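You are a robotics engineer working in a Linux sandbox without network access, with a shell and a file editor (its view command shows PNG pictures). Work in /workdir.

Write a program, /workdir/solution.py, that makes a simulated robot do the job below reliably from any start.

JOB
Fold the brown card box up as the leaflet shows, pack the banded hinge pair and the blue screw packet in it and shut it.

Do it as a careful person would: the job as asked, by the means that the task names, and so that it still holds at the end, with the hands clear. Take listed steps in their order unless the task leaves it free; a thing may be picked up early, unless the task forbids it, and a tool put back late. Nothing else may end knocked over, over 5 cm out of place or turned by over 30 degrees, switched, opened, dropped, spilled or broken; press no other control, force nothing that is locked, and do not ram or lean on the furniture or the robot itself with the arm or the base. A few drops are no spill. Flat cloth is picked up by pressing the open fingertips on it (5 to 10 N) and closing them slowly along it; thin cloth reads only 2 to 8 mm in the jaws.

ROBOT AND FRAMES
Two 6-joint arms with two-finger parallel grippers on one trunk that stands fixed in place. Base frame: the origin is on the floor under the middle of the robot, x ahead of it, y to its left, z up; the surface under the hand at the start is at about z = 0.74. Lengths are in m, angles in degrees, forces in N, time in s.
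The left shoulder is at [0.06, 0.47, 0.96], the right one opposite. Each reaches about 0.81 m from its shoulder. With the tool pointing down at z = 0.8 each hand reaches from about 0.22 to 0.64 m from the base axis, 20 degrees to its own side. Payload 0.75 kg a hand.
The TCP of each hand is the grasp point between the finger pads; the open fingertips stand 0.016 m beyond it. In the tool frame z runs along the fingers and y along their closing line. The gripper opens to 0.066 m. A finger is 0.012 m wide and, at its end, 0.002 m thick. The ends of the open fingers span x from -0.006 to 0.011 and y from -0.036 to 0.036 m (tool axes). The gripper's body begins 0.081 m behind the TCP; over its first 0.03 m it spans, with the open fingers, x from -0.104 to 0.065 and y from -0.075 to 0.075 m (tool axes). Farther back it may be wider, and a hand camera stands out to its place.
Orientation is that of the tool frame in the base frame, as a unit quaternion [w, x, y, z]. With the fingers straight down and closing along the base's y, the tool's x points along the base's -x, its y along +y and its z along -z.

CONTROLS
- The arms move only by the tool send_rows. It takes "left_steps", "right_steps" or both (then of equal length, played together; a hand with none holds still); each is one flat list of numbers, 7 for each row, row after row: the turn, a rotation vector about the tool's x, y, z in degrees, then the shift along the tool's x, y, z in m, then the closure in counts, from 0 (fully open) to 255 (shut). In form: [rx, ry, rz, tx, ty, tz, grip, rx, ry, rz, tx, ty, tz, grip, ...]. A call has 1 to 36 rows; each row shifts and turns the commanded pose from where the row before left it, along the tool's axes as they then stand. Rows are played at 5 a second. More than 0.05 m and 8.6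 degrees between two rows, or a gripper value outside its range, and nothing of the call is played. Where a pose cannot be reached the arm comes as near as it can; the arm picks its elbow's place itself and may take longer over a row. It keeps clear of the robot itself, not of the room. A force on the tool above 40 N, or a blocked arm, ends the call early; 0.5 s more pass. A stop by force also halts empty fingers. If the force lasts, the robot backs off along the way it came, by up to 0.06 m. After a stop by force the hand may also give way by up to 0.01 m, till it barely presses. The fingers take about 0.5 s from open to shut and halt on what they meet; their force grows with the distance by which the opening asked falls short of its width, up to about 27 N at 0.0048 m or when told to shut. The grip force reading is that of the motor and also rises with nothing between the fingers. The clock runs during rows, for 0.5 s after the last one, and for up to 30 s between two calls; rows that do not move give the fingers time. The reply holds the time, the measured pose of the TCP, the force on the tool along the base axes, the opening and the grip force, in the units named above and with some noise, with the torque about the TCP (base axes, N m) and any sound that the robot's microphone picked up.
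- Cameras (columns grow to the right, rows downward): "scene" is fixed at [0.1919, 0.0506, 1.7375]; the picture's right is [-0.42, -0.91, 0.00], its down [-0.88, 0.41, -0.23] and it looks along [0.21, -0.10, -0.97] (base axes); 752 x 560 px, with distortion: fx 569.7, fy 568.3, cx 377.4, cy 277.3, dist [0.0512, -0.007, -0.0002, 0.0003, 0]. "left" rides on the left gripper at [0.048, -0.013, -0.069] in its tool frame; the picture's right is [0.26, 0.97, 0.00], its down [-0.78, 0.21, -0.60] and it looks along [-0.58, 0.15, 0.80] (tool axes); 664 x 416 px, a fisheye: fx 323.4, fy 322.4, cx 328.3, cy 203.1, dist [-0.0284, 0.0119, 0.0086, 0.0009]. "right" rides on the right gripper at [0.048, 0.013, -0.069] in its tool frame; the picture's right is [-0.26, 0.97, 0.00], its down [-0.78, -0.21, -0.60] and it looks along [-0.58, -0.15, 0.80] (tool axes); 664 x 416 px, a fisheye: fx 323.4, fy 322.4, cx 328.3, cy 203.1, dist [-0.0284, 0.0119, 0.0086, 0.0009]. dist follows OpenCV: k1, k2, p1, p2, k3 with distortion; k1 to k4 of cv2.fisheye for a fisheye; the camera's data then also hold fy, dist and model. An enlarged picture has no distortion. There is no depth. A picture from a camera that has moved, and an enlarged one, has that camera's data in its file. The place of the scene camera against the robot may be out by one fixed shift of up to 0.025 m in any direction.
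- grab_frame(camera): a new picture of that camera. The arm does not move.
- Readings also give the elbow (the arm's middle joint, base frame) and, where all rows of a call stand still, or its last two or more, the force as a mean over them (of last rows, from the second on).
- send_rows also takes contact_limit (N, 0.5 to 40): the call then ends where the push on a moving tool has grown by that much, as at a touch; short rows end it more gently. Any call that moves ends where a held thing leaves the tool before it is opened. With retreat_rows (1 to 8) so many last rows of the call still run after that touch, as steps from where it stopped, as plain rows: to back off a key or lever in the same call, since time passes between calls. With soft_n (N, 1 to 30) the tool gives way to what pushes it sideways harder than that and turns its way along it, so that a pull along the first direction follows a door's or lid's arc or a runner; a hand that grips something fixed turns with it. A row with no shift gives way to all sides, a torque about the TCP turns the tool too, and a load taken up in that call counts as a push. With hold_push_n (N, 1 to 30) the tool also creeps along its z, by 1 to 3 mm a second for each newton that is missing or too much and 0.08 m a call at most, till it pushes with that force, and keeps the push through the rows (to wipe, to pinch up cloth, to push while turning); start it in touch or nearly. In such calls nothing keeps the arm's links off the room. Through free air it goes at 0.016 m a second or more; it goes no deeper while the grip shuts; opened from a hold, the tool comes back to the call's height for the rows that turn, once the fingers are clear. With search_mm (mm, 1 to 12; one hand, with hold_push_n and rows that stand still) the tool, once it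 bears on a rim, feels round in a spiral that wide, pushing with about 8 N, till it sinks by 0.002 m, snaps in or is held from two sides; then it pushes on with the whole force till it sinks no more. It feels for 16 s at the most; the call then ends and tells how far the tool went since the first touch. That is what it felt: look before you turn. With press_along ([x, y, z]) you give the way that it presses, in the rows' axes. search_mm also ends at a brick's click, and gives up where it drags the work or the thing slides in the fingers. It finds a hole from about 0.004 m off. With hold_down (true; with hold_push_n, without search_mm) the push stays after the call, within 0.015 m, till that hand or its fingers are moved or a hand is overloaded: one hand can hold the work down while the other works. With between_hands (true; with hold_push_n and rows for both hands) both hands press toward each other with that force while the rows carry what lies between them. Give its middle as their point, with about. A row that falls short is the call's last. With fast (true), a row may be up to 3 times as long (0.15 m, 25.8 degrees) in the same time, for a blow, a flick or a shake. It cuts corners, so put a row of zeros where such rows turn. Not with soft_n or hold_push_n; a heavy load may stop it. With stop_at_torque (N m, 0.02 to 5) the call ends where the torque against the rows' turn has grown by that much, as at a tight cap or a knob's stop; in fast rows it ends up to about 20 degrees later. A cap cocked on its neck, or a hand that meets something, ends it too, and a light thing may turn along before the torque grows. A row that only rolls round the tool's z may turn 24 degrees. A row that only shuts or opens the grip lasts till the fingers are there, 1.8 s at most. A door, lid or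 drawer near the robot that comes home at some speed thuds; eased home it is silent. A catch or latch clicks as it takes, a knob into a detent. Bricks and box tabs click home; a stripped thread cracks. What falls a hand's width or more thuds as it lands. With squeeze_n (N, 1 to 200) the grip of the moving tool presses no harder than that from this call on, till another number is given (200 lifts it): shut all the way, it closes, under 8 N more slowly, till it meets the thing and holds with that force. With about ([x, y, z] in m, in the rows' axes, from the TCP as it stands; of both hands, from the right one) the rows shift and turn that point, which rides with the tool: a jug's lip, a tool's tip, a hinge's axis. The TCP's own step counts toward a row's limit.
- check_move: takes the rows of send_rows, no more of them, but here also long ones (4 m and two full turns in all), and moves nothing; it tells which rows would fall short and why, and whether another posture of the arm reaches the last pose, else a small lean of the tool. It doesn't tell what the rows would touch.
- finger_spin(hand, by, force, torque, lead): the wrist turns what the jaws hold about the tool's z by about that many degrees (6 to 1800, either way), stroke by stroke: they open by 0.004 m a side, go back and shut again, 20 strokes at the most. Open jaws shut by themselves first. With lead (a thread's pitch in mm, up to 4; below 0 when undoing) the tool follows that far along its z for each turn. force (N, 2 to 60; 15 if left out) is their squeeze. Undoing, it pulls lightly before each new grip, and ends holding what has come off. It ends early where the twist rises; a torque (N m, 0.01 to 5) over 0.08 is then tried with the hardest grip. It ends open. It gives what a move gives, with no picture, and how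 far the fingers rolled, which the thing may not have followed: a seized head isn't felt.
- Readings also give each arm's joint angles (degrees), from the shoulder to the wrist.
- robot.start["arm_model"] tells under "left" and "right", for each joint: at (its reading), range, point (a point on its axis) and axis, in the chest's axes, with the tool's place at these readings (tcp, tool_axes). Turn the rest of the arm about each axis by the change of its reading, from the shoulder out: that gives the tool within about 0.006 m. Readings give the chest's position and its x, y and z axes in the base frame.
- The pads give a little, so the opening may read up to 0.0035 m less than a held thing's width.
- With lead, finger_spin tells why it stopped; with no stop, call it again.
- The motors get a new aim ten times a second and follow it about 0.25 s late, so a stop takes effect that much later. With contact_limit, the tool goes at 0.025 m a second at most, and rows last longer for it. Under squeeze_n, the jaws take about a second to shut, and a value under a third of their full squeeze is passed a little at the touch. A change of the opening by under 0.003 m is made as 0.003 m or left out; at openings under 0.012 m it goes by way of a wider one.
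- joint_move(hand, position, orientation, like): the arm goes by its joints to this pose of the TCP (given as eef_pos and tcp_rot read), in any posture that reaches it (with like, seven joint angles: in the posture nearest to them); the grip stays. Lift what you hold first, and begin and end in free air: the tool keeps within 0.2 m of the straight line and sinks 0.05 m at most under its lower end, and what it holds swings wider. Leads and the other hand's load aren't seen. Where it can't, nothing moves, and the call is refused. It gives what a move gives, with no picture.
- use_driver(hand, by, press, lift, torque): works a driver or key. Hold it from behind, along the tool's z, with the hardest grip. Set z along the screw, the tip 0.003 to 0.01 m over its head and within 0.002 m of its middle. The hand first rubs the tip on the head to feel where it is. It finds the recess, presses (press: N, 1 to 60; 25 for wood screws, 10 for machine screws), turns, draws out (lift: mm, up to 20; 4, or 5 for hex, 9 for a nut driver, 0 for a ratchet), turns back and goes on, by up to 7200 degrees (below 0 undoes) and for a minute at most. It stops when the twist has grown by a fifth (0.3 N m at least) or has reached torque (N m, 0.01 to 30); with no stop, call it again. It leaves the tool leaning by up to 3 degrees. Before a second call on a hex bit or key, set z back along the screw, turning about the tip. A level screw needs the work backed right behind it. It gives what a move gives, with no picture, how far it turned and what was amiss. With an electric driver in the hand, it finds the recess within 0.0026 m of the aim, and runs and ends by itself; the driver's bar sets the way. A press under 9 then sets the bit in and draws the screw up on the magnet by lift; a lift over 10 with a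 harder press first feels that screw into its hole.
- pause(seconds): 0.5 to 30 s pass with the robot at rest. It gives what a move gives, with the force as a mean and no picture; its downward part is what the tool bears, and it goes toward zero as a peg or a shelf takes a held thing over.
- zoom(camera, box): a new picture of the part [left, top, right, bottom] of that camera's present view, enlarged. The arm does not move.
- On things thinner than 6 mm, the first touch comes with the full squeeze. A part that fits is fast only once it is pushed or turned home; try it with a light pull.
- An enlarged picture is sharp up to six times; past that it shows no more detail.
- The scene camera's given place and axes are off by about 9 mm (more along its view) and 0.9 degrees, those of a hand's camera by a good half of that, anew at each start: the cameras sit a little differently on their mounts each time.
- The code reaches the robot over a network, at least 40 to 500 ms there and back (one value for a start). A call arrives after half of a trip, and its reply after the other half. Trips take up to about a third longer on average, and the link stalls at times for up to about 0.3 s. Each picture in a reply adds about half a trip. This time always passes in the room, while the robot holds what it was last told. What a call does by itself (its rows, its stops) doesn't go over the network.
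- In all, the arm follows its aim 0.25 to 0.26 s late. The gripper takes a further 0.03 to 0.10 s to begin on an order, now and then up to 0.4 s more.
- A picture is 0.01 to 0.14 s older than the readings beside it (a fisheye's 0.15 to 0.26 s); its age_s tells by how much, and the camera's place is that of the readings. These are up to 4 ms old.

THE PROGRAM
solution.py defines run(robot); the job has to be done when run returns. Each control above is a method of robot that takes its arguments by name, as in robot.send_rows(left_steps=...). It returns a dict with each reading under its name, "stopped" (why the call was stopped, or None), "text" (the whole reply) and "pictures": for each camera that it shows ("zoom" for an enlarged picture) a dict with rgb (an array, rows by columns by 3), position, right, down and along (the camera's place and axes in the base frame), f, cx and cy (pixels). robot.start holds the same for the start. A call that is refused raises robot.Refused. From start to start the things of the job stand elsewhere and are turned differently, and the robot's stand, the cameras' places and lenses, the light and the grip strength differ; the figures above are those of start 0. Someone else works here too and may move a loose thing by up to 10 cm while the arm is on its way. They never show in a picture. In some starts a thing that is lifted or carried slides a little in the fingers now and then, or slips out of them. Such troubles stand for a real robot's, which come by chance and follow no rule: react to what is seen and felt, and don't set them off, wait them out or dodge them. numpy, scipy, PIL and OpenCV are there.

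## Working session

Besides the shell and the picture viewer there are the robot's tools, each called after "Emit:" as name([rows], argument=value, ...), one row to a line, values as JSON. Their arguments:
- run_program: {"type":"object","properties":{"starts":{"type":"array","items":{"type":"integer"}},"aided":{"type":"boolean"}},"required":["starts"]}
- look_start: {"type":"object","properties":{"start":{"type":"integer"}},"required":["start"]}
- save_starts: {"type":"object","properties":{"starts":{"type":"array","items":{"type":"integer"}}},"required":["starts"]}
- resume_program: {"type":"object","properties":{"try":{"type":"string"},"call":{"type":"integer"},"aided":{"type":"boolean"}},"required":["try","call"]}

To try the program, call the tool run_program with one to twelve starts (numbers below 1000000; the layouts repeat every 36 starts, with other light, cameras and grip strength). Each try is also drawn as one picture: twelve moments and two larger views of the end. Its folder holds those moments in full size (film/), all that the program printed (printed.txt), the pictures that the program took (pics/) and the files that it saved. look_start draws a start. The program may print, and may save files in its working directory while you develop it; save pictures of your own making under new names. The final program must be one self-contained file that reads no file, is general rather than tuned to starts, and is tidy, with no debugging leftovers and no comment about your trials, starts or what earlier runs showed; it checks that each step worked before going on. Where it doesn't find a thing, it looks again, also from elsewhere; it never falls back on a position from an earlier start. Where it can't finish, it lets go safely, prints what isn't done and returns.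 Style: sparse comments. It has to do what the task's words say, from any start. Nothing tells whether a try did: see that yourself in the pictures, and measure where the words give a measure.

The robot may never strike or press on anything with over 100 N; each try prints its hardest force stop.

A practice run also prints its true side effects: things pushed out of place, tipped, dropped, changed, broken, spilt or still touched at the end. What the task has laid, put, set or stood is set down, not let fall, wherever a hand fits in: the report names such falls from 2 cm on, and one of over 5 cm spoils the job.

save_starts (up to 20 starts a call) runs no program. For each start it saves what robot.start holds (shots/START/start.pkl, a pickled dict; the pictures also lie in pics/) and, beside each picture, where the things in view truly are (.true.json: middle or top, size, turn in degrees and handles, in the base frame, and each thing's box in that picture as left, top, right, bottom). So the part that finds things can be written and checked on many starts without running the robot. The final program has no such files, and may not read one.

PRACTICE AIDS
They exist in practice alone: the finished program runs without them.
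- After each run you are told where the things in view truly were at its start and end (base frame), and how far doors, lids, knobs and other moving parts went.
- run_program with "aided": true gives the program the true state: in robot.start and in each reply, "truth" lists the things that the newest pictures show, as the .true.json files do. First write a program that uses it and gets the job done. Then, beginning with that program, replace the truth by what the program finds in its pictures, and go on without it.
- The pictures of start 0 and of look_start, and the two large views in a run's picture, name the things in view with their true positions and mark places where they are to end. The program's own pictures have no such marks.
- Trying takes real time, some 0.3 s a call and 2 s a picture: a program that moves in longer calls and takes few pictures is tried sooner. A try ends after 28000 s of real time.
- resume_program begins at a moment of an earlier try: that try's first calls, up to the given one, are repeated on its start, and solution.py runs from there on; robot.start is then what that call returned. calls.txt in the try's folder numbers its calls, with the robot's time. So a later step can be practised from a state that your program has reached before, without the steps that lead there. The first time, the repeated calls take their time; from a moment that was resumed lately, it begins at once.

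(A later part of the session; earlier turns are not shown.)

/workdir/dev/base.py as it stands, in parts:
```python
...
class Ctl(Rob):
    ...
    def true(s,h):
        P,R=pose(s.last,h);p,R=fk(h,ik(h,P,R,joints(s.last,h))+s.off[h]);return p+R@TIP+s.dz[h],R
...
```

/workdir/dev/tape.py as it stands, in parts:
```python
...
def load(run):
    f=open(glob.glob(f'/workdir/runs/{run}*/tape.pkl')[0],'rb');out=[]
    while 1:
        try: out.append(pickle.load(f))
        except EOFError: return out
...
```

```bash
cd /workdir; cat dev/m1.py; cat solution.py; cat dev/tape.py; cat dev/boxm.py; cat dev/hand.py
```

```text
import sys;sys.path.insert(0,'/workdir/dev')
from base import *
from tape import Tape
X,Y,Z=np.eye(3)
def sind(a): return np.sin(np.radians(a))
def cosd(a): return np.cos(np.radians(a))
class Job(Ctl):
    def __init__(s,robot,off):
        super().__init__(robot,off);s.bc,s.bR,_=true_box(robot.start['truth']);s.w={h:66 for h in SG}
    def look(s):
        s.bc,s.bR,y=true_box(s.last['truth'],flat=False) if 0 else s.tbox();s.ang={n:t['now'] for n,t in truth(s.last).items() if 'now' in t}
    def tbox(s):
        T=truth(s.last);c=np.array(T['brown card box']['centre'][:2]);A=[];B=[]
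        for n in('back wall','front wall','left side','right side'):
            if n in T: A.append(np.array(PIV[n])/1000);B.append(T[n]['pivot'][:2])
        A=np.array(A+[(0,0)]);B=np.array(B+[c]);a=A-A.mean(0);b=B-B.mean(0)
        yaw=np.degrees(np.arctan2((a[:,0]*b[:,1]-a[:,1]*b[:,0]).sum(),(a*b).sum()));R=rz(yaw);return np.r_[B.mean(0)-R[:2,:2]@A.mean(0),0.74],R,yaw
    def W(s,p,R,w=None,F=(0,0,0),shut=False):
        "waypoint in the box frame, mm"
        return s.bc+s.bR@np.array(p,float)/1000,s.bR@R,255 if shut else None if w is None else grip(w/1000),s.bR@np.array(F,float)
    def swing(s,**goals):
        paths={}
        for h,(p,R,g,*_) in goals.items():
            q0=s.q[h]+s.off[h];q1=ik(h,p-R@TIP,R,np.array([45,20,80,0,80,45]));assert q1 is not None,(h,p)
            n=int(max(np.linalg.norm(p-s.at[h][0])/.03,np.abs(q1-q0).max()/5,np.linalg.norm(rv(R@s.at[h][1].T))/5))+2
            paths[h]=[(P+Q@TIP,Q,s.g[h] if g is None else g) for P,Q in(fk(h,q0+(q1-q0)*t) for t in np.arange(1,n+1)/n)]
        return s.do(**paths)
    def say(s,tag,*hs):
        c,_,y=s.tbox()
        print(s.r.n,round(s.last['t']),tag,*[f"| {h[0]} e{s.err(h).round(0)} F{np.round(s.last[h+'_wrist_force'])} w{s.last[h+'_grip_width']*1000:.0f}/{s.last[h+'_gripper_force']:.0f}" for h in hs],
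          ' '.join(f"{''.join(x[0] for x in n.split())}{v:.0f}" for n,v in sorted(s.angles().items()) if abs(v)>2),(c[:2]*1000).round(),round(y,1))
    def wait(s,t): s.last=s.r.pause(seconds=t)
    def snap(s,tag=''):
        last=s.last;s.zoom(s.bc+[0,0,.03],110,tag)
    def strokes(s,h,c,u,L,R0,n,top=52,hold=0):
        "inner finger in the crease at c, outer finger lifts the edge L further along u"
        c=np.array(c,float);u=np.array(u,float);ax=np.cross(u,Z);F=(0,0,-20)
        def P(phi,w,back=0.5,z=3,**k):
            Q=er(ax*phi);return s.W(c-u*back+Z*z+Q@u*w/2,Q@R0,w,**k)
        w0=L+6;a=-np.degrees(2.6/w0)
        s.swing(**{h:P(a,w0,3.5,80)});s.mv(h,P(a,w0,3.5,8),v=.012)
        s.mv(h,P(a,w0,3.5),P(a,w0,3.5,F=F),v=.002,n=2)
        s.mv(h,P(a,L,F=F,shut=True),n=2,squeeze_n=12);s.say('pinch',h)
        w=L-2
        for k in range(n):
            s.mv(h,P(top,w,F=F,shut=True),w=4);s.say('rolled',h)
            if hold: s.wait(hold)
            done=s.last[h+'_grip_width']*1000<25
            s.mv(h,P(top,w0,F=F),n=2);s.mv(h,P(0,w0,F=F),w=5)
            if done or k==n-1: break
            s.mv(h,P(0,w-3,F=F,shut=True),n=4);w=s.last[h+'_grip_width']*1000;s.say('close',h)
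        s.mv(h,P(0,w0),P(0,w0,z=80),v=.012,n=2);s.say('off',h)
    def hold(s,h,p,R,w=66,F=22):
        p=np.array(p,float);z=3+6*abs(R[2,0])
        s.swing(**{h:s.W(p+Z*90,R,w)});s.mv(h,s.W(p+Z*(z+6),R),v=.012);s.mv(h,s.W(p+Z*z,R),s.W(p+Z*z,R,F=(0,0,-F)),v=.002,n=3);s.say('hold',h)
    def unhold(s,h):
        p,R=s.at[h];s.mv(h,(p,R),(p+Z*.09,R),v=.015,n=2)
    def park(s,*hs):
        s.swing(**{h:(np.array([.33,-SG[h]*.3,.98]),tool(SG[h]*70,20),0) for h in hs})
    def flatten(s,sx):
        h='left';R=tool(-90,20);y=25
        def P(x,z,F=(0,0,0)): return s.W((sx*(86.5+x-33),y,z+2),R,66,F)
        s.swing(left=P(40,90));s.mv(h,P(40,25),v=.012)
        way=[P(25,27),P(12,31),P(1.5,35)]+[P(35*cosd(t)+1.5*sind(t),1.5+35*sind(t)-1.5*cosd(t)) for t in range(100,171,10)]
        s.mv(h,*way[:3],v=.005);s.say('up',h);s.mv(h,*way[3:],v=.005);s.say('over',h)
        s.mv(h,P(-35,3,(0,0,-10)),n=3);s.say('flat',h);s.wait(5)
        s.mv(h,*way[::-1][:7],P(8,38),P(12,80),v=.008);s.say('released',h)
    def ear(s,sx,ey,wend=11):
        h='left';R=tool(-90,0);z=22
        def P(x,y,w=66,z=z): return s.W((sx*(86.5+x+w/2),ey*(68.2+y),z),R,w)
        s.swing(left=P(20,40,z=80));s.mv(h,P(20,40),v=.012)
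        s.mv(h,P(0,42),P(-20,38),P(-34,22),P(-38,0),v=.006);s.say('ear a',h);s.mv(h,P(-34,-22),v=.006);s.say('ear b',h)
        s.mv(h,P(-30,-25,32),P(2-wend,-25,wend),v=.003,n=4,squeeze_n=25);s.say('ear shut',h)
        s.mv(h,P(-34,-15,50),P(-38,10,60),P(-38,12,60,80),v=.008,n=3);s.say('ear off',h)
    def slide(s,h,p,R,c,yaw,F=10):
        s.hold(h,p,R,66,F);P,Q=s.at[h];D=rz(yaw)@s.bR.T
        s.mv(h,(np.r_[c,.74]+D@(P-s.bc),D@Q,None,(0,0,-F)),v=.008,w=3);s.say('slid',h);s.unhold(h);s.look()
import sys;sys.path.insert(0,'/workdir/dev')
from m1 import *
def run(robot):
    b=Job(Tape(robot),OFF25)
    b.do(left=b.seg('left',(np.array([.3,.5,1.0]),DOWN)),right=b.seg('right',(np.array([.3,-.3,1.0]),DOWN)));b.shot('scene')
    b.slide('left',(0,40,0),tool(-90,0),(.385,.145),0);b.say('placed')
    b.strokes('left',(0,-128.3,0),(0,-1,0),46.7,tool(0,0),1);b.look()
    for sx in(1,-1):
        b.strokes('left',(sx*86.5,20,0),(sx,0,0),50,tool(-90,0),4);b.look()
        b.hold('right',(-sx*10,-50,0),tool(90,40));b.look()
        b.flatten(sx);b.unhold('right');b.park('right');b.look()
    b.hold('right',(0,-30,0),tool(90,40));b.look()
    for sx in(1,-1): b.ear(sx,1);b.look()
    b.unhold('right');b.park('left');b.hold('right',(0,-112,0),tool(90,40),44);b.look()
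    for sx in(1,-1): b.ear(sx,-1);b.look()
    b.unhold('right');b.park('left','right');b.snap();b.say('ears')
"""Dev only: records a try's replies, and on resume_program replays them so the program regains its own state."""
import pickle, os, sys, glob, builtins, numpy as np, cv2, copy
def pack(r):
    r=dict(r);r['pictures']={k:{**c,'rgb':cv2.imencode('.png',c['rgb'],[cv2.IMWRITE_PNG_COMPRESSION,1])[1]} for k,c in r.get('pictures',{}).items()};return r
def unpack(r):
    r=dict(r);r['pictures']={k:{**c,'rgb':cv2.imdecode(c['rgb'],1)} for k,c in r['pictures'].items()};return r
def load(run):
    f=open(glob.glob(f'/workdir/runs/{run}*/tape.pkl')[0],'rb');out=[]
    while 1:
        try: out.append(pickle.load(f))
        except EOFError: return out
class Tape:
    def __init__(s,robot,old=None):
        s.robot=robot;s.old=old or [];s.n=0;s.out=open('tape.pkl','wb') if robot else None;s.say=builtins.print;s.warned=False
        if robot:
            s.Refused=robot.Refused
            if robot.start['t']>0:
                run,n=open('/workdir/dev/resume.txt').read().split();s.old=load(run)[:int(n)+1]
                assert abs(s.old[-1][2]['t']-robot.start['t'])<0.6,(s.old[-1][2]['t'],robot.start['t'])
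                builtins.print=lambda *a,**k: s.say(*a,**k) if s.n>=len(s.old)-1 else None
        else: s.Refused=RuntimeError
        s.start=unpack(s.old[0][2]) if s.old else robot.start
        s.keep('start',{},s.start)
    def keep(s,name,k,r):
        if s.out: pickle.dump((name,k,pack(r)),s.out);s.out.flush()
    def __getattr__(s,name):
        def call(**k):
            if s.n+1<len(s.old):
                s.n+=1;n0,k0,r=s.old[s.n];assert n0==name,(s.n,n0,name)
                for a in k:
                    if a.endswith('steps') and not s.warned and (a not in k0 or len(k[a])!=len(k0[a]) or np.abs(np.array(k[a])-k0[a]).max()>1e-3): s.say('REPLAY DIFFERS at call',s.n);s.warned=True
                if s.out: pickle.dump((n0,k0,r),s.out)
                return unpack(r)
            if not s.robot: raise SystemExit('tape ends')
            r=getattr(s.robot,name)(**k);s.n+=1;s.keep(name,k,r);return r
        return call
from base import *
def both(half): return [(x,y) for x,y in half]+[(-x,y) for x,y in half[::-1]]
def mir(P): return [(-x,y) for x,y in P[::-1]]
FE=[(89.5,-68.2),(89.5,-127.2),(124.6,-127.2),(134.6,-107.2),(134.6,-68.2)]
BE=[(89.5,68.2),(134.6,68.2),(134.6,105.2),(124.6,125.2),(89.5,125.2)]
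SI=[(86.5,-68.2),(136.5,-68.2),(136.5,68.2),(86.5,68.2)]
WI=[(82.5,127.6),(90.6,129),(98.9,134.8),(107.3,144.3),(115.9,157.4),(124.3,173.5),(124.3,231.1),(82.5,247.3)]
PAN={'floor':(None,None,None,both([(86.5,-71.6),(86.5,71.6)])),
'right side':('floor',(86.5,0),(0,-1),SI),'left side':('floor',(-86.5,0),(0,1),mir(SI)),
'right front ear':('right side',(0,-68.2),(-1,0),FE),'left front ear':('left side',(0,-68.2),(-1,0),mir(FE)),
'right back ear':('right side',(0,68.2),(1,0),BE),'left back ear':('left side',(0,68.2),(1,0),mir(BE)),
'front wall':('floor',(0,-71.6),(-1,0),both([(87.8,-121.7),(87.8,-76.8),(86.5,-71.6)])),
'wall top':('front wall',(0,-121.7),(-1,0),both([(83.7,-128.3),(83.9,-121.7)])),
'inner wall':('wall top',(0,-128.3),(-1,0),both([(80.7,-175),(83.7,-128.3)])),
'back wall':('floor',(0,71.6),(1,0),both([(86.6,71.6),(86.6,121.6)])),
'lid':('back wall',(0,121.6),(1,0),both([(82.5,121.6),(82.5,254.5)])),
'right lid wing':('lid',(82.3,0),(0,-1),WI),'left lid wing':('lid',(-82.3,0),(0,1),mir(WI)),
'lid flap':('lid',(0,254.5),(1,0),both([(77.3,254.5),(65.8,295.7)]))}
TAB=[(30,-175),(31.9,-178),(63.1,-178),(65,-175)];SLOT=[(29.1,-66.9),(65.9,-66.9),(65.9,-62.4),(29.1,-62.4)]
def frames(ang):
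    F={}
    for n,(par,piv,ax,_) in PAN.items():
        if par is None: F[n]=(np.zeros(3),np.eye(3));continue
        t,R=F[par];o=np.r_[piv,1.5]/1000;Q=er(np.r_[ax,0]*ang.get(n,0.));F[n]=(t+R@(o-Q@o),R@Q)
    return F
def solids(ang):
    F=frames(ang);return {n:np.array([F[n][0]+F[n][1]@[x/1000,y/1000,z] for z in(0,.003) for x,y in PAN[n][3]]) for n in PAN}
S=2
def flat_sdf():
    m=np.zeros((900*S,700*S),np.uint8);f=lambda P:np.round(((np.array(P)+[350,400])*S)*16).astype(np.int32)
    for P in [p[3] for p in PAN.values()]+[TAB,mir(TAB)]: cv2.fillPoly(m,[f(P)],1,cv2.LINE_8,4)
    for P in (SLOT,mir(SLOT)): cv2.fillPoly(m,[f(P)],0,cv2.LINE_8,4)
    return (cv2.distanceTransform(1-m,cv2.DIST_L2,5)-cv2.distanceTransform(m,cv2.DIST_L2,5))/S+0.25
import numpy as np, itertools
def box(x0,x1,y0,y1,z0,z1): return np.array(list(itertools.product((x0,x1),(y0,y1),(z0,z1))),float)
def finger(s,w):
    P=[]
    for z,x0,x1,y0,y1 in [(16,-3.5,8.5,0,2.2),(-45,-22,27,4,24),(-52,-23.5,28.5,4,25),(-81,-17,22,5,25)]:
        P+=[(x,s*(w*500+y),z) for x in(x0,x1) for y in(y0,y1)]
    return np.array(P)/1000
def parts(w):
    d405=(box(-23,23,-23,23,-14,14)@np.array([[.9,0,.42],[0,1,0],[-.42,0,.9]]).T+[-78,0,-112])
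    return {'f+':finger(1,w),'f-':finger(-1,w),'rail':np.vstack([box(-20,24,-75,75,-106,-72),box(-32,36,-20,20,-106,-100)])/1000,
     'motor':box(-25,25,-24,24,-200,-106)/1000,'d405':d405/1000,'mount':np.vstack([box(-30,-20,-18,18,-140,-108),box(-75,-60,-14,14,-122,-108)])/1000,
     'eye':box(42,66,-25,25,-88,-64)/1000}
```

View /workdir/start0/pics/000_scene.png

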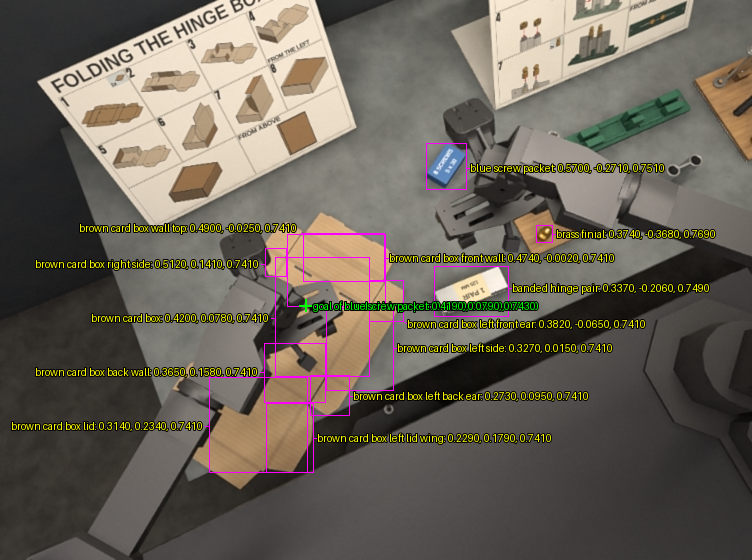

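```bash
cd /workdir; ls runs pics src; ls src/* | head -30; cat runs/018_start25/printed.txt | cut -c1-200; ls shots/0 shots/0/pics
```

```text
pics:

runs:
003_start1
004_start1
005_start25
006_start25
007_start25
007_start8
008_start25
009_start25
010_start25
011_start14
011_start25
011_start3
012_start25
013_start25
014_start25
015_start25
016_start25
017_start25
018_start25

src:
5 12 hold | l e[-0.  1.  0.] F[ 3. -1. 13.] w66/0  [354. 162.] 1.4
6 13 slid | l e[-3.  1.  1.] F[-7.  6. 15.] w65/0  [382. 146.] 1.1
7 16 placed  [383. 145.] 1.3
11 30 pinch | l e[-0. -1.  1.] F[ 0.  0. 17.] w51/10  [383. 145.] 0.9
12 34 rolled | l e[-2.  3.  3.] F[-3.  4. 23.] w48/10 iw53 wt6 [383. 146.] 0.7
15 40 off | l e[ 1. -1. -2.] F[ 0. -0. -3.] w53/0 iw22 [382. 149.] 0.6
19 54 pinch | l e[-1.  0.  0.] F[ 6. -3. 23.] w50/10 iw22 [384. 149.] 0.7
20 58 rolled | l e[-4.  0.  1.] F[-6.  2. 24.] w47/10 iw22 rs54 [382. 149.] 2.0
23 63 close | l e[-2.  1.  1.] F[ 6. -3. 10.] w44/10 iw22 rs22 [382. 150.] 1.3
24 66 rolled | l e[-4. -2.  1.] F[-5.  1. 22.] w42/10 iw22 rs75 [382. 150.] 1.3
27 72 close | l e[-4. -1.  1.] F[ 3. -3. 11.] w38/4 iw22 rs38 [382. 151.] 0.9
28 75 rolled | l e[-8. -2. -7.] F[-3. -5. 14.] w16/9 iw22 rs117 [386. 150.] 1.6
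31 81 off | l e[ 1. -1. -4.] F[-1.  1. -2.] w56/0 iw22 rs59 [384. 152.] 1.4
34 90 hold | r e[ 0. -1. -0.] F[ 7. 10. 18.] w66/0 iw22 rs59 [382. 150.] 1.6
37 96 up | l e[ 3. -0. -2.] F[ 6. -4. -3.] w66/0 iw22 rs82 [382. 149.] 1.4
38 100 over | l e[13. -2. 10.] F[ 3.  1. 12.] w66/0 iw22 rbe-3 rfe-3 rs136 [381. 149.] 1.8
39 101 flat | l e[13. -2. 14.] F[ 4.  0. 20.] w66/0 iw22 rbe-11 rfe-11 rs140 [381. 149.] 1.6
41 110 released | l e[ 0.  0. -4.] F[-0.  0. -2.] w66/0 iw22 rbe-9 rfe-9 rs84 [381. 148.] 1.6
47 123 pinch | l e[-0. -1.  0.] F[ 2. -4. 25.] w56/10 iw22 rs84 [381. 149.] 1.6
48 127 rolled | l e[-3. -1.  1.] F[-9.  5. 23.] w46/9 iw22 ls55 rbe-9 rs84 [381. 149.] 1.6
51 132 close | l e[-3. -1.  1.] F[-4.  0. 18.] w44/10 iw22 ls23 rs84 [381. 149.] 1.6
52 135 rolled | l e[-1. -0.  1.] F[-9.  6. 23.] w42/10 iw22 ls76 rbe-9 rs84 [381. 149.] 1.6
55 140 close | l e[-2. -1.  1.] F[-1.  2. 17.] w38/5 iw22 ls40 rs84 [380. 149.] 1.3
56 144 rolled | l e[  1.   4. -11.] F[-5.  4.  5.] w3/12 iw22 ls134 rbe-9 rs84 [372. 153.] 1.3
59 150 off | l e[-0. -1. -3.] F[-0.  1. -3.] w56/0 iw22 ls68 rs84 [381. 150.] 1.3
62 158 hold | r e[-0. -1. -0.] F[ 8. 10. 18.] w66/0 iw22 ls68 rbe-9 rfe-9 rs84 [379. 148.] 1.6
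65 164 up | l e[-2. -1. -4.] F[-4.  2.  0.] w66/0 iw22 ls92 rbe-9 rfe-9 rs84 [379. 148.] 1.4
STOP stopped in row 16 (left hand): the force on the tool passed its limit at 40 N (the readings are from after the stop); the commanded pose is now the measured one
66 168 over | l e[0. 0. 0.] F[-3.  3. 10.] w66/2 iw22 lbe-37 lfe-37 ls149 rbe-9 rfe-9 rs84 [380. 147.] 1.3
67 169 flat | l e[-5. -5. 13.] F[-12.   7.  24.] w66/2 iw22 lbe-56 lfe-56 ls156 rbe-9 rfe-9 rs84 [384. 145.] 1.4
69 179 released | l e[ 2. -1.  5.] F[ 0.  0. -4.] w66/0 iw22 lbe-42 lfe-42 ls95 rbe-9 rfe-9 rs84 [399. 147.] 0.6
74 192 hold | r e[ 5. -1. 11.] F[1. 0. 1.] w66/0 iw22 lbe-42 lfe-42 ls95 rbe-9 rfe-9 rs84 [399. 147.] 0.6
77 201 ear a | l e[ 5. -2. 10.] F[-4.  3.  2.] w66/0 iw22 lbe-42 lfe-42 ls94 rbe-6 rfe-9 rs85 [366. 120.] 9.3
78 202 ear b | l e[ 5. -2. 10.] F[-4.  4.  1.] w66/0 iw22 lbe-42 lfe-42 ls94 rbe-6 rfe-9 rs84 [369.  98.] 9.5
79 204 ear shut | l e[ 3. -2.  9.] F[-5.  4.  1.] w11/0 iw22 lbe-42 lfe-42 ls94 rbe-6 rfe-9 rs83 [369.  98.] 9.7
80 208 ear off | l e[ 2. -2.  6.] F[ 0.  0. -3.] w60/0 iw22 lbe-42 lfe-42 ls94 rbe-6 rfe-9 rs83 [366.  94.] 13.0
SHORT 
83 215 ear a | l e[ 5. -3. 74.] F[-3.  4. -0.] w66/0 iw22 lbe-42 lfe-42 ls94 rbe-6 rfe-9 rs83 [366.  94.] 13.0
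84 217 ear b | l e[ 4. -4. 76.] F[-2.  4.  1.] w66/0 iw22 lbe-42 lfe-42 ls94 rbe-6 rfe-9 rs83 [366.  94.] 13.0
85 219 ear shut | l e[ 5. -6. 76.] F[ 2. -5. -1.] w11/0 iw22 lbe-42 lfe-42 ls94 rbe-6 rfe-9 rs83 [366.  94.] 13.0
86 223 ear off | l e[ 3. -2. 72.] F[ 0.  0. -3.] w60/0 iw22 lbe-42 lfe-42 ls94 rbe-6 rfe-9 rs83 [366.  94.] 13.0
91 233 hold | r e[ 7.  2. 13.] F[2. 0. 2.] w44/0 iw22 lbe-42 lfe-42 ls94 rbe-6 rfe-9 rs81 [366.  95.] 13.3
Traceback (most recent call last):
  File "solution.py", line 15, in run
    for sx in(1,-1): b.ear(sx,-1);b.look()
                     ~~~~~^^^^^^^
  File "/workdir/dev/m1.py", line 71, in ear
    s.swing(left=P(20,40,z=80));s.mv(h,P(20,40),v=.012)
    ~~~~~~~^^^^^^^^^^^^^^^^^^^^
  File "/workdir/dev/m1.py", line 24, in swing
    q0=s.q[h]+s.off[h];q1=ik(h,p-R@TIP,R,np.array([45,20,80,0,80,45]));assert q1 is not None,(h,p)
                                                                              ^^^^^^^^^^^^^^
AssertionError: ('left', array([0.527 , 0.0218, 0.82  ]))
shots/0:
pics
start.pkl

shots/0/pics:
000_left.json
000_left.png
000_left.true.json
000_right.json
000_right.png
000_right.true.json
000_scene.json
000_scene.png
000_scene.true.jsonls: cannot access 'src/*': No such file or directory
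```

```bash
cd /workdir; ls runs/003_start1/pics runs/004_start1/pics runs/018_start25/pics runs/018_start25; cat dev/show.py dev/txt.py; cat dev/t4.py dev/t5.py; cat shots/0/pics/000_scene.true.json | head -c 3000
```

```text
runs/003_start1/pics:
000_left.json
000_left.png
000_right.json
000_right.png
000_scene.json
000_scene.png
001_zoom.json
001_zoom.png
002_zoom.json
002_zoom.png
003_zoom.json
003_zoom.png
004_zoom.json
004_zoom.png
005_zoom.json
005_zoom.png
006_zoom.json
006_zoom.png
007_zoom.json
007_zoom.png
008_zoom.json
008_zoom.png

runs/004_start1/pics:
000_left.json
000_left.png
000_right.json
000_right.png
000_scene.json
000_scene.png
023_scene.json
023_scene.png
024_zoom.json
024_zoom.png
025_left.json
025_left.png
027_scene.json
027_scene.png
028_zoom.json
028_zoom.png
029_left.json
029_left.png
031_scene.json
031_scene.png
032_zoom.json
032_zoom.png
033_left.json
033_left.png
035_scene.json
035_scene.png
036_zoom.json
036_zoom.png
037_left.json
037_left.png

runs/018_start25:
calls.txt
film
film.png
pics
printed.txt
solution.py
tape.pkl

runs/018_start25/pics:
000_left.json
000_left.png
000_right.json
000_right.png
000_scene.json
000_scene.png
002_scene.json
002_scene.png
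import sys,glob,cv2,numpy as np
run=sys.argv[1];sel=sys.argv[2:] 
f=sorted(x for x in glob.glob(f'/workdir/runs/{run}*/pics/*.png') if '/000_' not in x)
if sel: f=[f[int(i)] for i in sel]
ims=[]
for x in f:
    m=cv2.imread(x);m=cv2.resize(m,(560,int(m.shape[0]*560/m.shape[1])),interpolation=cv2.INTER_AREA);o=np.zeros((420,560,3),np.uint8);o[:len(m)]=m[:420];cv2.putText(o,x.split('/')[-1][:-4],(4,16),0,0.6,(0,255,255),2);ims.append(o)
n=2 if len(ims) in(2,4) else 3
while len(ims)%n: ims.append(ims[0]*0)
cv2.imwrite('/tmp/a.png',np.vstack([np.hstack(ims[i:i+n]) for i in range(0,len(ims),n)]))
import sys;sys.path.insert(0,'/workdir/dev')
from tape import load
T=load(sys.argv[1])
for i in range(int(sys.argv[2]),int(sys.argv[3])+1):
    n,k,r=T[i];print(i,n,[l[:330] for l in r['text'].split('\n') if not l.startswith(('left_','right_','chest','t:','truth')) ],[r[h+'_joint angles'] for h in('left','right') if h+'_steps' in k])
import sys;sys.path.insert(0,'/workdir/dev')
from boxm import *
from scipy.optimize import least_squares
from scipy.ndimage import map_coordinates
SDF=flat_sdf()
def edgepts(c):
    im=cv2.GaussianBlur(c['rgb'].astype(np.float32),(0,0),0.8);s=im.sum(2)+30;k=(im[...,0]-im[...,2])/s
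    card=((k>0.11)&(s>200)).astype(np.uint8);table=((k<0.05)&(s>230)).astype(np.uint8)
    n,l,st,_=cv2.connectedComponentsWithStats(card);card=np.isin(l,[i for i in range(1,n) if st[i,4]>3000]).astype(np.uint8)
    e=(card-cv2.erode(card,np.ones((3,3),np.uint8)))&cv2.dilate(cv2.erode(table,np.ones((2,2),np.uint8)),np.ones((9,9),np.uint8))
    v,u=np.nonzero(e);return np.c_[u,v][::2]
def fit(c,bc,bR):
    uv=edgepts(c);d=rays(c,uv);R0=bR.T@camR(c);p0=bR.T@(c['position']-bc)
    def res(x,w=0.02):
        D=d@(er(x[3:])@R0).T;p=p0+x[:3]/1000;t=(0.003-p[2])/np.minimum(D[:,2],-0.05);P=(p+D*t[:,None])*1000
        return np.r_[map_coordinates(SDF,[(P[:,1]+400)*S,(P[:,0]+350)*S],order=1,mode='nearest')/(t*np.linalg.norm(D,axis=1)/0.2),x[:3]*w,x[3:]*w*3]
    x=np.zeros(6)
    for fs,w in((8,3),(3,.5),(1,.05),(.5,.02)): s=least_squares(res,x,loss='cauchy',f_scale=fs,args=(w,),diff_step=None);x=s.x
    return bc+bR@(p0+x[:3]/1000),bR@er(x[3:])@R0,np.mean(np.abs(s.fun)<1),len(uv)
if __name__=='__main__':
    D=pickle.load(open(sys.argv[1]+'/data.pkl','rb'));bc,bR,_=true_box(D['start']['truth']);out=[]
    np.set_printoptions(precision=1)
    for p in D['pics']:
        h=p['cam']
        if h not in SG: continue
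        c=p['c'];pc,Rc,q,n=fit(c,bc,bR);P,R=pose(p['r'],h);dR=Rc@camR(c).T;Pt=pc+dR@(P-c['position'])
        print(h[0],joints(p['r'],h).round(),'tcp',(Pt-P)*1000,'rot',rv(dR),'tool',R.T@(Pt-P)*1000,R.T@rv(dR),round(q,2),n);out.append((h,P,R,Pt,dR@R,q,n))
    pickle.dump(out,open(sys.argv[1]+'/fit.pkl','wb'))
import sys;sys.path.insert(0,'/workdir/dev')
from base import *
from scipy.optimize import least_squares
np.set_printoptions(precision=2)
F=pickle.load(open(sys.argv[1]+'/fit.pkl','rb'));D=pickle.load(open(sys.argv[1]+'/data.pkl','rb'))
def grav(h,q):
    p,R,J,E,W=fk(h,q,True);S=shoulder(h);pts=[(S+E)/2,E,(E+W)/2,W,W+R[:,2]*0.085-R[:,0]*0.008];ms=[0.6,0.5,0.45,0.3,0.75];first=[2,2,3,3,6]
    o=[S,S,E,W,W,W];t=np.zeros(6)
    for P,m,k in zip(pts,ms,first):
        for j in range(k): t[j]+=J[3:,j]@np.cross(P-o[j],[0,0,-9.81*m])
    return t
for h in SG:
    f=[x for x in F if x[0]==h];Q=[ik(h,x[1],x[2]) for x in f];G=[grav(h,q) for q in Q]
    for mode in range(4):
        def res(x):
            r=[]
            for (_,P,R,Pt,Rt,_,_),q,g in zip(f,Q,G):
                p,A=fk(h,q+x[:6]+(mode>0)*x[12:18]*g+(mode>1)*x[18:24]*np.tanh(g/0.03)+(mode>2)*x[24:30]*(q-np.mean(Q,0))/100);p=p+A@x[6:9]/1000;A=A@er(x[9:12]);r+=list((p-Pt)*1000)+list(rv(A@Rt.T)*3)
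            return np.r_[r,x[:6]*.1,x[6:9]*.2,x[9:12]*1.5,x[12:]*.3]
        s=least_squares(res,np.zeros(30),loss='soft_l1');r=s.fun[:len(f)*6].reshape(-1,6)
        print(h,mode,'off',s.x[:6],'cam',s.x[6:12],'sag',s.x[12:18],'play',s.x[18:24],'gain',s.x[24:],'res',r.std(0))
    print('servo error / torque')
    for L in D['log'][3::2][:(8 if h=='left' else 0)]:
        P,R=pose(L['r'],h);q=ik(h,P,R);qc=ik(h,*L['cmd'][h]);J=fk(h,q,True)[2]
        print(qc-q,J.T@np.r_[L['r'][h+'_wrist_force'],L['r'][h+'_moment']])
{"time_s": 0.0, "things": [{"name": "brown card box", "centre": [0.42, 0.078, 0.741], "size": [0.173, 0.143, 0.003], "yaw": 34.0, "tilt": 0, "foot_top_z": [0.74, 0.743], "box": [275, 257, 369, 376]}, {"name": "banded hinge pair", "centre": [0.337, -0.206, 0.749], "size": [0.123, 0.043, 0.018], "yaw": 88.0, "tilt": 0, "foot_top_z": [0.74, 0.758], "box": [434, 266, 508, 316]}, {"name": "brown card box inside", "top": [0.419, 0.079, 0.743], "size": [0.146, 0.106], "yaw": 34.0}, {"name": "blue screw packet", "centre": [0.57, -0.271, 0.751], "size": [0.072, 0.042, 0.022], "yaw": -58.0, "tilt": 0, "foot_top_z": [0.74, 0.762], "box": [426, 143, 466, 189]}, {"name": "brown card box back wall", "centre": [0.365, 0.158, 0.741], "moves": "turns", "axis": [0.83, 0.56, 0.0], "pivot": [0.379, 0.137, 0.741], "now": -0.0, "shut_open": [90.0, 0.0], "box": [264, 343, 325, 402]}, {"name": "brown card box left back ear", "centre": [0.273, 0.095, 0.741], "handles": [[0.269, 0.118, 0.741]], "moves": "turns", "axis": [0.83, 0.56, 0.0], "pivot": [0.288, 0.071, 0.741], "now": 0.0, "shut_open": [90.0, 0.0], "box": [310, 375, 349, 415]}, {"name": "brown card box left side", "centre": [0.327, 0.015, 0.741], "moves": "turns", "axis": [-0.56, 0.83, 0.0], "pivot": [0.348, 0.029, 0.741], "now":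 0.0, "shut_open": [90.0, 0.0], "box": [326, 308, 393, 390]}, {"name": "steel rod", "centre": [0.437, -0.368, 0.809], "size": [0.008, 0.008, 0.118], "yaw": -90.0, "tilt": 0, "foot_top_z": [0.75, 0.868]}, {"name": "brown card box lid", "centre": [0.314, 0.234, 0.741], "moves": "turns", "axis": [0.83, 0.56, 0.0], "pivot": [0.351, 0.178, 0.741], "now": -0.0, "shut_open": [90.0, 0.0], "box": [209, 377, 307, 472]}, {"name": "brown card box left lid wing", "centre": [0.229, 0.179, 0.741], "handles": [[0.209, 0.181, 0.741]], "moves": "turns", "axis": [-0.56, 0.83, 0.0], "pivot": [0.246, 0.188, 0.741], "now": 0.0, "shut_open": [90.0, 0.0], "box": [266, 403, 313, 472]}, {"name": "brown card box front wall", "centre": [0.474, -0.002, 0.741], "moves": "turns", "axis": [-0.83, -0.56, 0.0], "pivot": [0.46, 0.019, 0.741], "now": -0.0, "shut_open": [90.0, 0.0], "box": [287, 234, 385, 306]}, {"name": "brown card box right back ear", "centre": [0.458, 0.22, 0.741], "handles": [[0.442, 0.236, 0.741]], "moves": "turns", "axis": [0.83, 0.56, 0.0], "pivot": [0.474, 0.198, 0.741], "now": 0.0, "shut_open": [90.0, 0.0]}, {"name": "brown card box left front ear", "centre": [0.382, -0.065, 0.741], "handles": [[0.403, -0.078, 0.741]], "moves": "turns", "axis": [-0.83, -0.56, 0.0], "pivot": [0.365, -0.042, 0.741], "now": -0.0, "shut_open": [90.0, 0.0], "box": [369, 280, 403, 321]}, {"name": "brown card box right side", "centre": [0.512, 0.141, 0.741], "moves": "turns", "axis": [0.56, -0.83, 0.0], "pivot": [0.491, 0.127, 0.741], "now": -0.0, "shut_open": [90.0, 0.0], "box": [265, 248, 286, 276]}, {"name": "brass finial", "centre": [0.374, -0.368, 0.769], "size": [0.022, 0.022, 0.038], "yaw": -90.0, "tilt": 0, "foot_t
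```

```bash
cd /workdir; python3 dev/show.py 003 0 1 2 3 4 5; python3 - <<'E'
import json
T=json.load(open('shots/25/pics/000_scene.true.json'))['things']
for t in T: print(t['name'],{k:v for k,v in t.items() if k in('shut_open','handles','centre','size')})
E
```

```text
brown card box {'centre': [0.354, 0.162, 0.741], 'size': [0.173, 0.143, 0.003]}
banded hinge pair {'centre': [0.326, -0.119, 0.749], 'size': [0.123, 0.043, 0.018]}
brown card box inside {'size': [0.146, 0.106]}
blue screw packet {'centre': [0.49, -0.056, 0.751], 'size': [0.072, 0.042, 0.022]}
steel rod {'centre': [0.337, -0.268, 0.809], 'size': [0.008, 0.008, 0.118]}
brown card box back wall {'centre': [0.352, 0.259, 0.741], 'shut_open': [90.0, 0.0]}
brown card box inner wall {'centre': [0.358, 0.009, 0.741], 'handles': [[0.358, -0.008, 0.741]], 'shut_open': [90.0, 0.0]}
brown card box right back ear {'centre': [0.463, 0.261, 0.741], 'handles': [[0.459, 0.282, 0.741]], 'shut_open': [90.0, 0.0]}
brown card box right side {'centre': [0.466, 0.164, 0.741], 'shut_open': [90.0, 0.0]}
brown card box wall top {'centre': [0.357, 0.037, 0.741], 'shut_open': [90.0, 0.0]}
lugged wing {'centre': [0.405, -0.304, 0.805], 'size': [0.066, 0.022, 0.109]}
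brown card box front wall {'centre': [0.356, 0.065, 0.741], 'shut_open': [90.0, 0.0]}
brown card box lid {'centre': [0.35, 0.35, 0.741], 'shut_open': [90.0, 0.0]}
brass finial {'centre': [0.274, -0.268, 0.769], 'size': [0.022, 0.022, 0.038]}
brown card box right lid wing {'centre': [0.451, 0.355, 0.741], 'handles': [[0.465, 0.368, 0.741]], 'shut_open': [90.0, 0.0]}
brown card box left front ear {'centre': [0.245, 0.062, 0.741], 'handles': [[0.256, 0.039, 0.741]], 'shut_open': [90.0, 0.0]}
```

View /tmp/a.png

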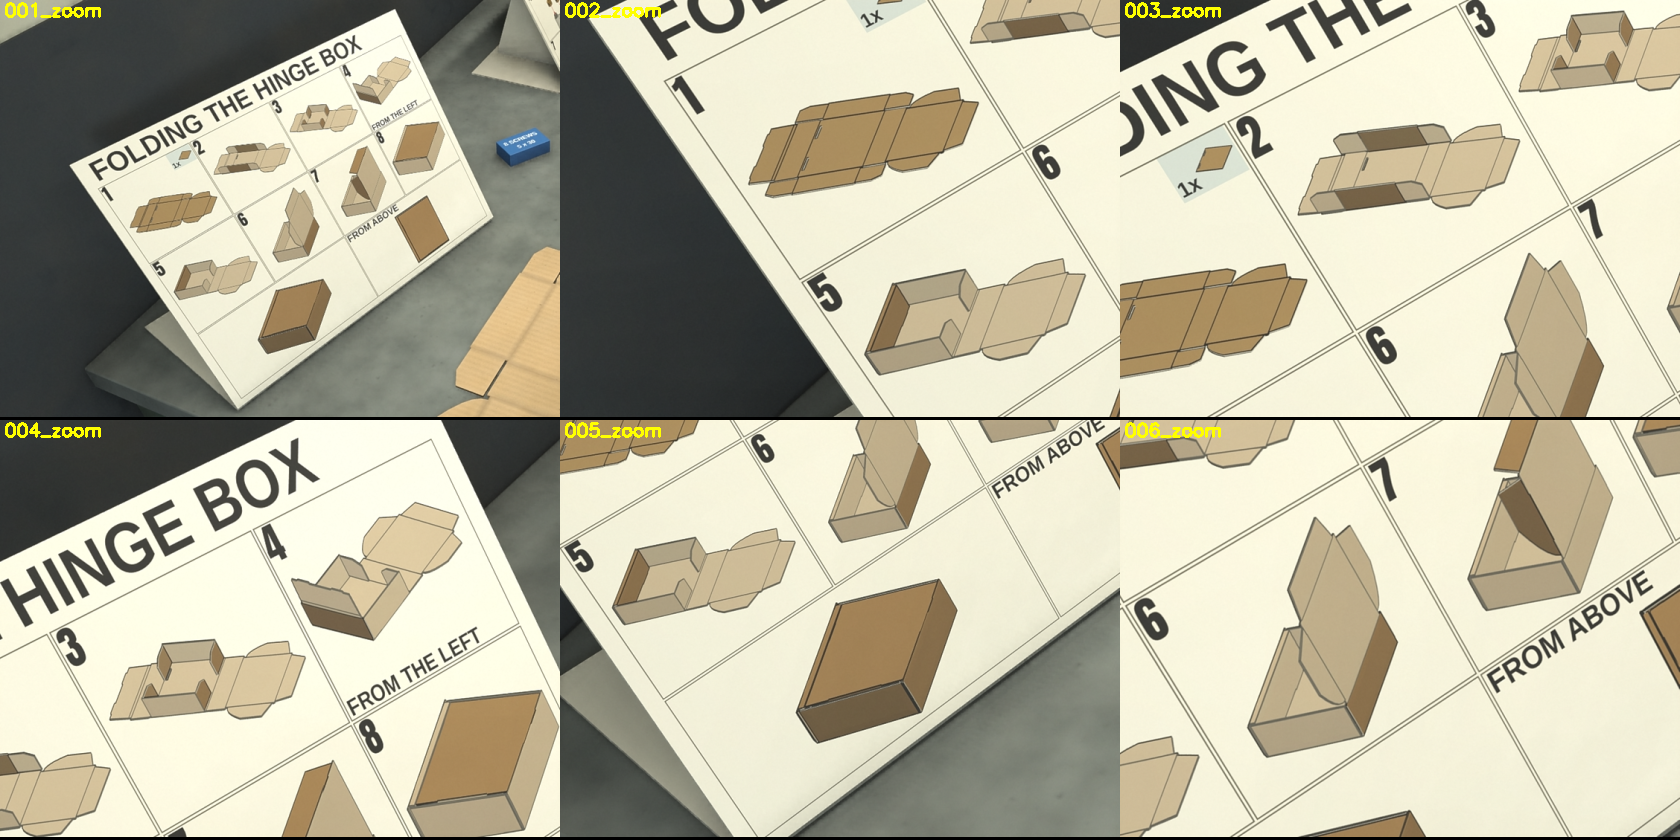

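```bash
cd /workdir; python3 - <<'E'
import pickle,sys
sys.path.insert(0,'dev')
from tape import load
T=load('018')
s=T[0][2]
for h in('left','right'):
    print(h,[(j.get('range')) for j in s['arm_model'][h]['joints']] if 'joints' in s['arm_model'][h] else s['arm_model'][h])
print(T[66][2]['text'][:900])
for i in range(80,84): print(i,[l[:400] for l in T[i][2]['text'].split('\n') if not l.startswith(('left_','right_','chest','t:','truth'))])
print([k for k in T[66][2]])
E
cat runs/018_start25/calls.txt | sed -n '1,4p;64,68p' | cut -c1-150
```

```text
left {'at': [35.83, 14.82, 0.0, 85.03, 0.11, 80.89, 35.77], 'range': [[-175.0, 175.0], [-104.0, 70.0], [0.0, 0.0], [2.0, 178.0], [-175.0, 175.0], [-105.0, 126.0], [-175.0, 175.0]], 'point': [[0.06, 0.47, -0.0481], [0.06, 0.47, 0.0], [0.06, 0.47, 0.0], [0.1689, 0.3914, 0.2748], [0.3286, 0.276, 0.2406], [0.4085, 0.2183, 0.2234], [0.4073, 0.219, 0.1187]], 'axis': [[0.0, 0.0, -1.0], [0.5854, 0.8107, 0.0], [0.0, 0.0, 0.0], [0.5854, 0.8107, 0.0], [-0.7988, 0.5768, 0.1711], [0.5852, 0.8109, -0.0019], [0.0116, -0.0061, 0.9999]], 'slides': [False, False, False, False, False, False, False], 'tcp': [0.4063, 0.2195, 0.0237], 'tool_axes': [[-0.9999, -0.0001, 0.0108], [0.0, 1.0, 0.0061], [-0.0108, 0.0061, -0.9999]]}
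right {'at': [53.69, 25.55, 0.0, 70.95, -0.01, 84.3, 53.57], 'range': [[-175.0, 175.0], [-104.0, 70.0], [0.0, 0.0], [2.0, 178.0], [-175.0, 175.0], [-105.0, 126.0], [-175.0, 175.0]], 'point': [[0.06, -0.47, -0.048], [0.06, -0.47, 0.0], [0.06, -0.47, 0.0], [0.1684, -0.3225, 0.245], [0.2861, -0.1623, 0.2224], [0.345, -0.0823, 0.211], [0.3441, -0.0835, 0.1063]], 'axis': [[0.0, 0.0, 1.0], [-0.8058, 0.5922, 0.0], [0.0, 0.0, 0.0], [-0.8058, 0.5922, 0.0], [0.5884, 0.8006, -0.1132], [-0.8058, 0.5922, -0.0003], [-0.0081, -0.0114, -0.9999]], 'slides': [False, False, False, False, False, False, False], 'tcp': [0.3434, -0.0846, 0.0113], 'tool_axes': [[-1.0, -0.0012, 0.0073], [-0.0013, 0.9999, -0.0114], [-0.0073, -0.0114, -0.9999]]}
t: 168.2
left_eef_pos: [0.3495, 0.1712, 0.7737]
left_tcp_rot: [0.121, 0.734, 0.658, -0.113]
left_wrist_force: [-2.6, 3.0, 10.4]
left_moment: [0.1, 0.43, -0.09]
left_grip_width: 0.0659
left_gripper_force: 1.6
left_joint angles: [38.8, 27.0, 0.0, 115.2, 31.5, 29.6, -84.0]
left_elbow: [0.208, 0.3511, 1.2]
right_eef_pos: [0.3921, 0.0882, 0.7571]
right_tcp_rot: [-0.252, 0.699, -0.631, -0.224]
right_wrist_force: [-1.3, -3.4, 6.4]
right_moment: [0.01, -0.17, -0.13]
right_grip_width: 0.0659
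right_gripper_force: 0.0
right_joint angles: [52.5, 58.5, 0.0, 62.5, 43.5, 33.6, -74.8]
right_elbow: [0.2342, -0.2419, 1.0659]
left joints allow a turn about the tool's z of: [90.0, -260.0]
chest position: [-0.0003, -0.0001, 0.96]
chest axes: [[1.0, 0.0, 0.0004], [0.0, 1.0, 0.0001], [-0.0004, -0.0001, 1.0]]
stops so far: 1, the hardest at 40 N
stopped in row 16 (left hand): the force on the tool passed its li
80 ["left joints allow a turn about the tool's z of: [110.0, -240.0]", 'stops so far: 1, the hardest at 40 N']
81 ["left joints allow a turn about the tool's z of: [160.0, -190.0]", 'stops so far: 1, the hardest at 40 N']
82 ["left hand out of reach, approached as far as the arm can: row 1 (row 1: the arm would meet the robot's body; short by 0.021 m and 2.0 degrees)", "left joints allow a turn about the tool's z of: [160.0, 0.0]", 'stops so far: 1, the hardest at 40 N']
83 ["left joints allow a turn about the tool's z of: [150.0, -200.0]", 'stops so far: 1, the hardest at 40 N']
['stopped', 'text', 't', 'left_eef_pos', 'left_tcp_rot', 'left_wrist_force', 'left_moment', 'left_grip_width', 'left_gripper_force', 'left_joint angles', 'left_elbow', 'right_eef_pos', 'right_tcp_rot', 'right_wrist_force', 'right_moment', 'right_grip_width', 'right_gripper_force', 'right_joint angles', 'right_elbow', "left joints allow a turn about the tool's z of", 'chest position', 'chest axes', 'stops so far', 'stopped in row 16 (left hand)', 'truth', 'pictures']
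1 3.0 s send_rows
2 3.1 s grab_frame
3 7.5 s send_rows
4 9.6 s send_rows
64 161.8 s send_rows
65 164.3 s send_rows
66 168.2 s send_rows
67 169.4 s send_rows
68 174.9 s pause
```

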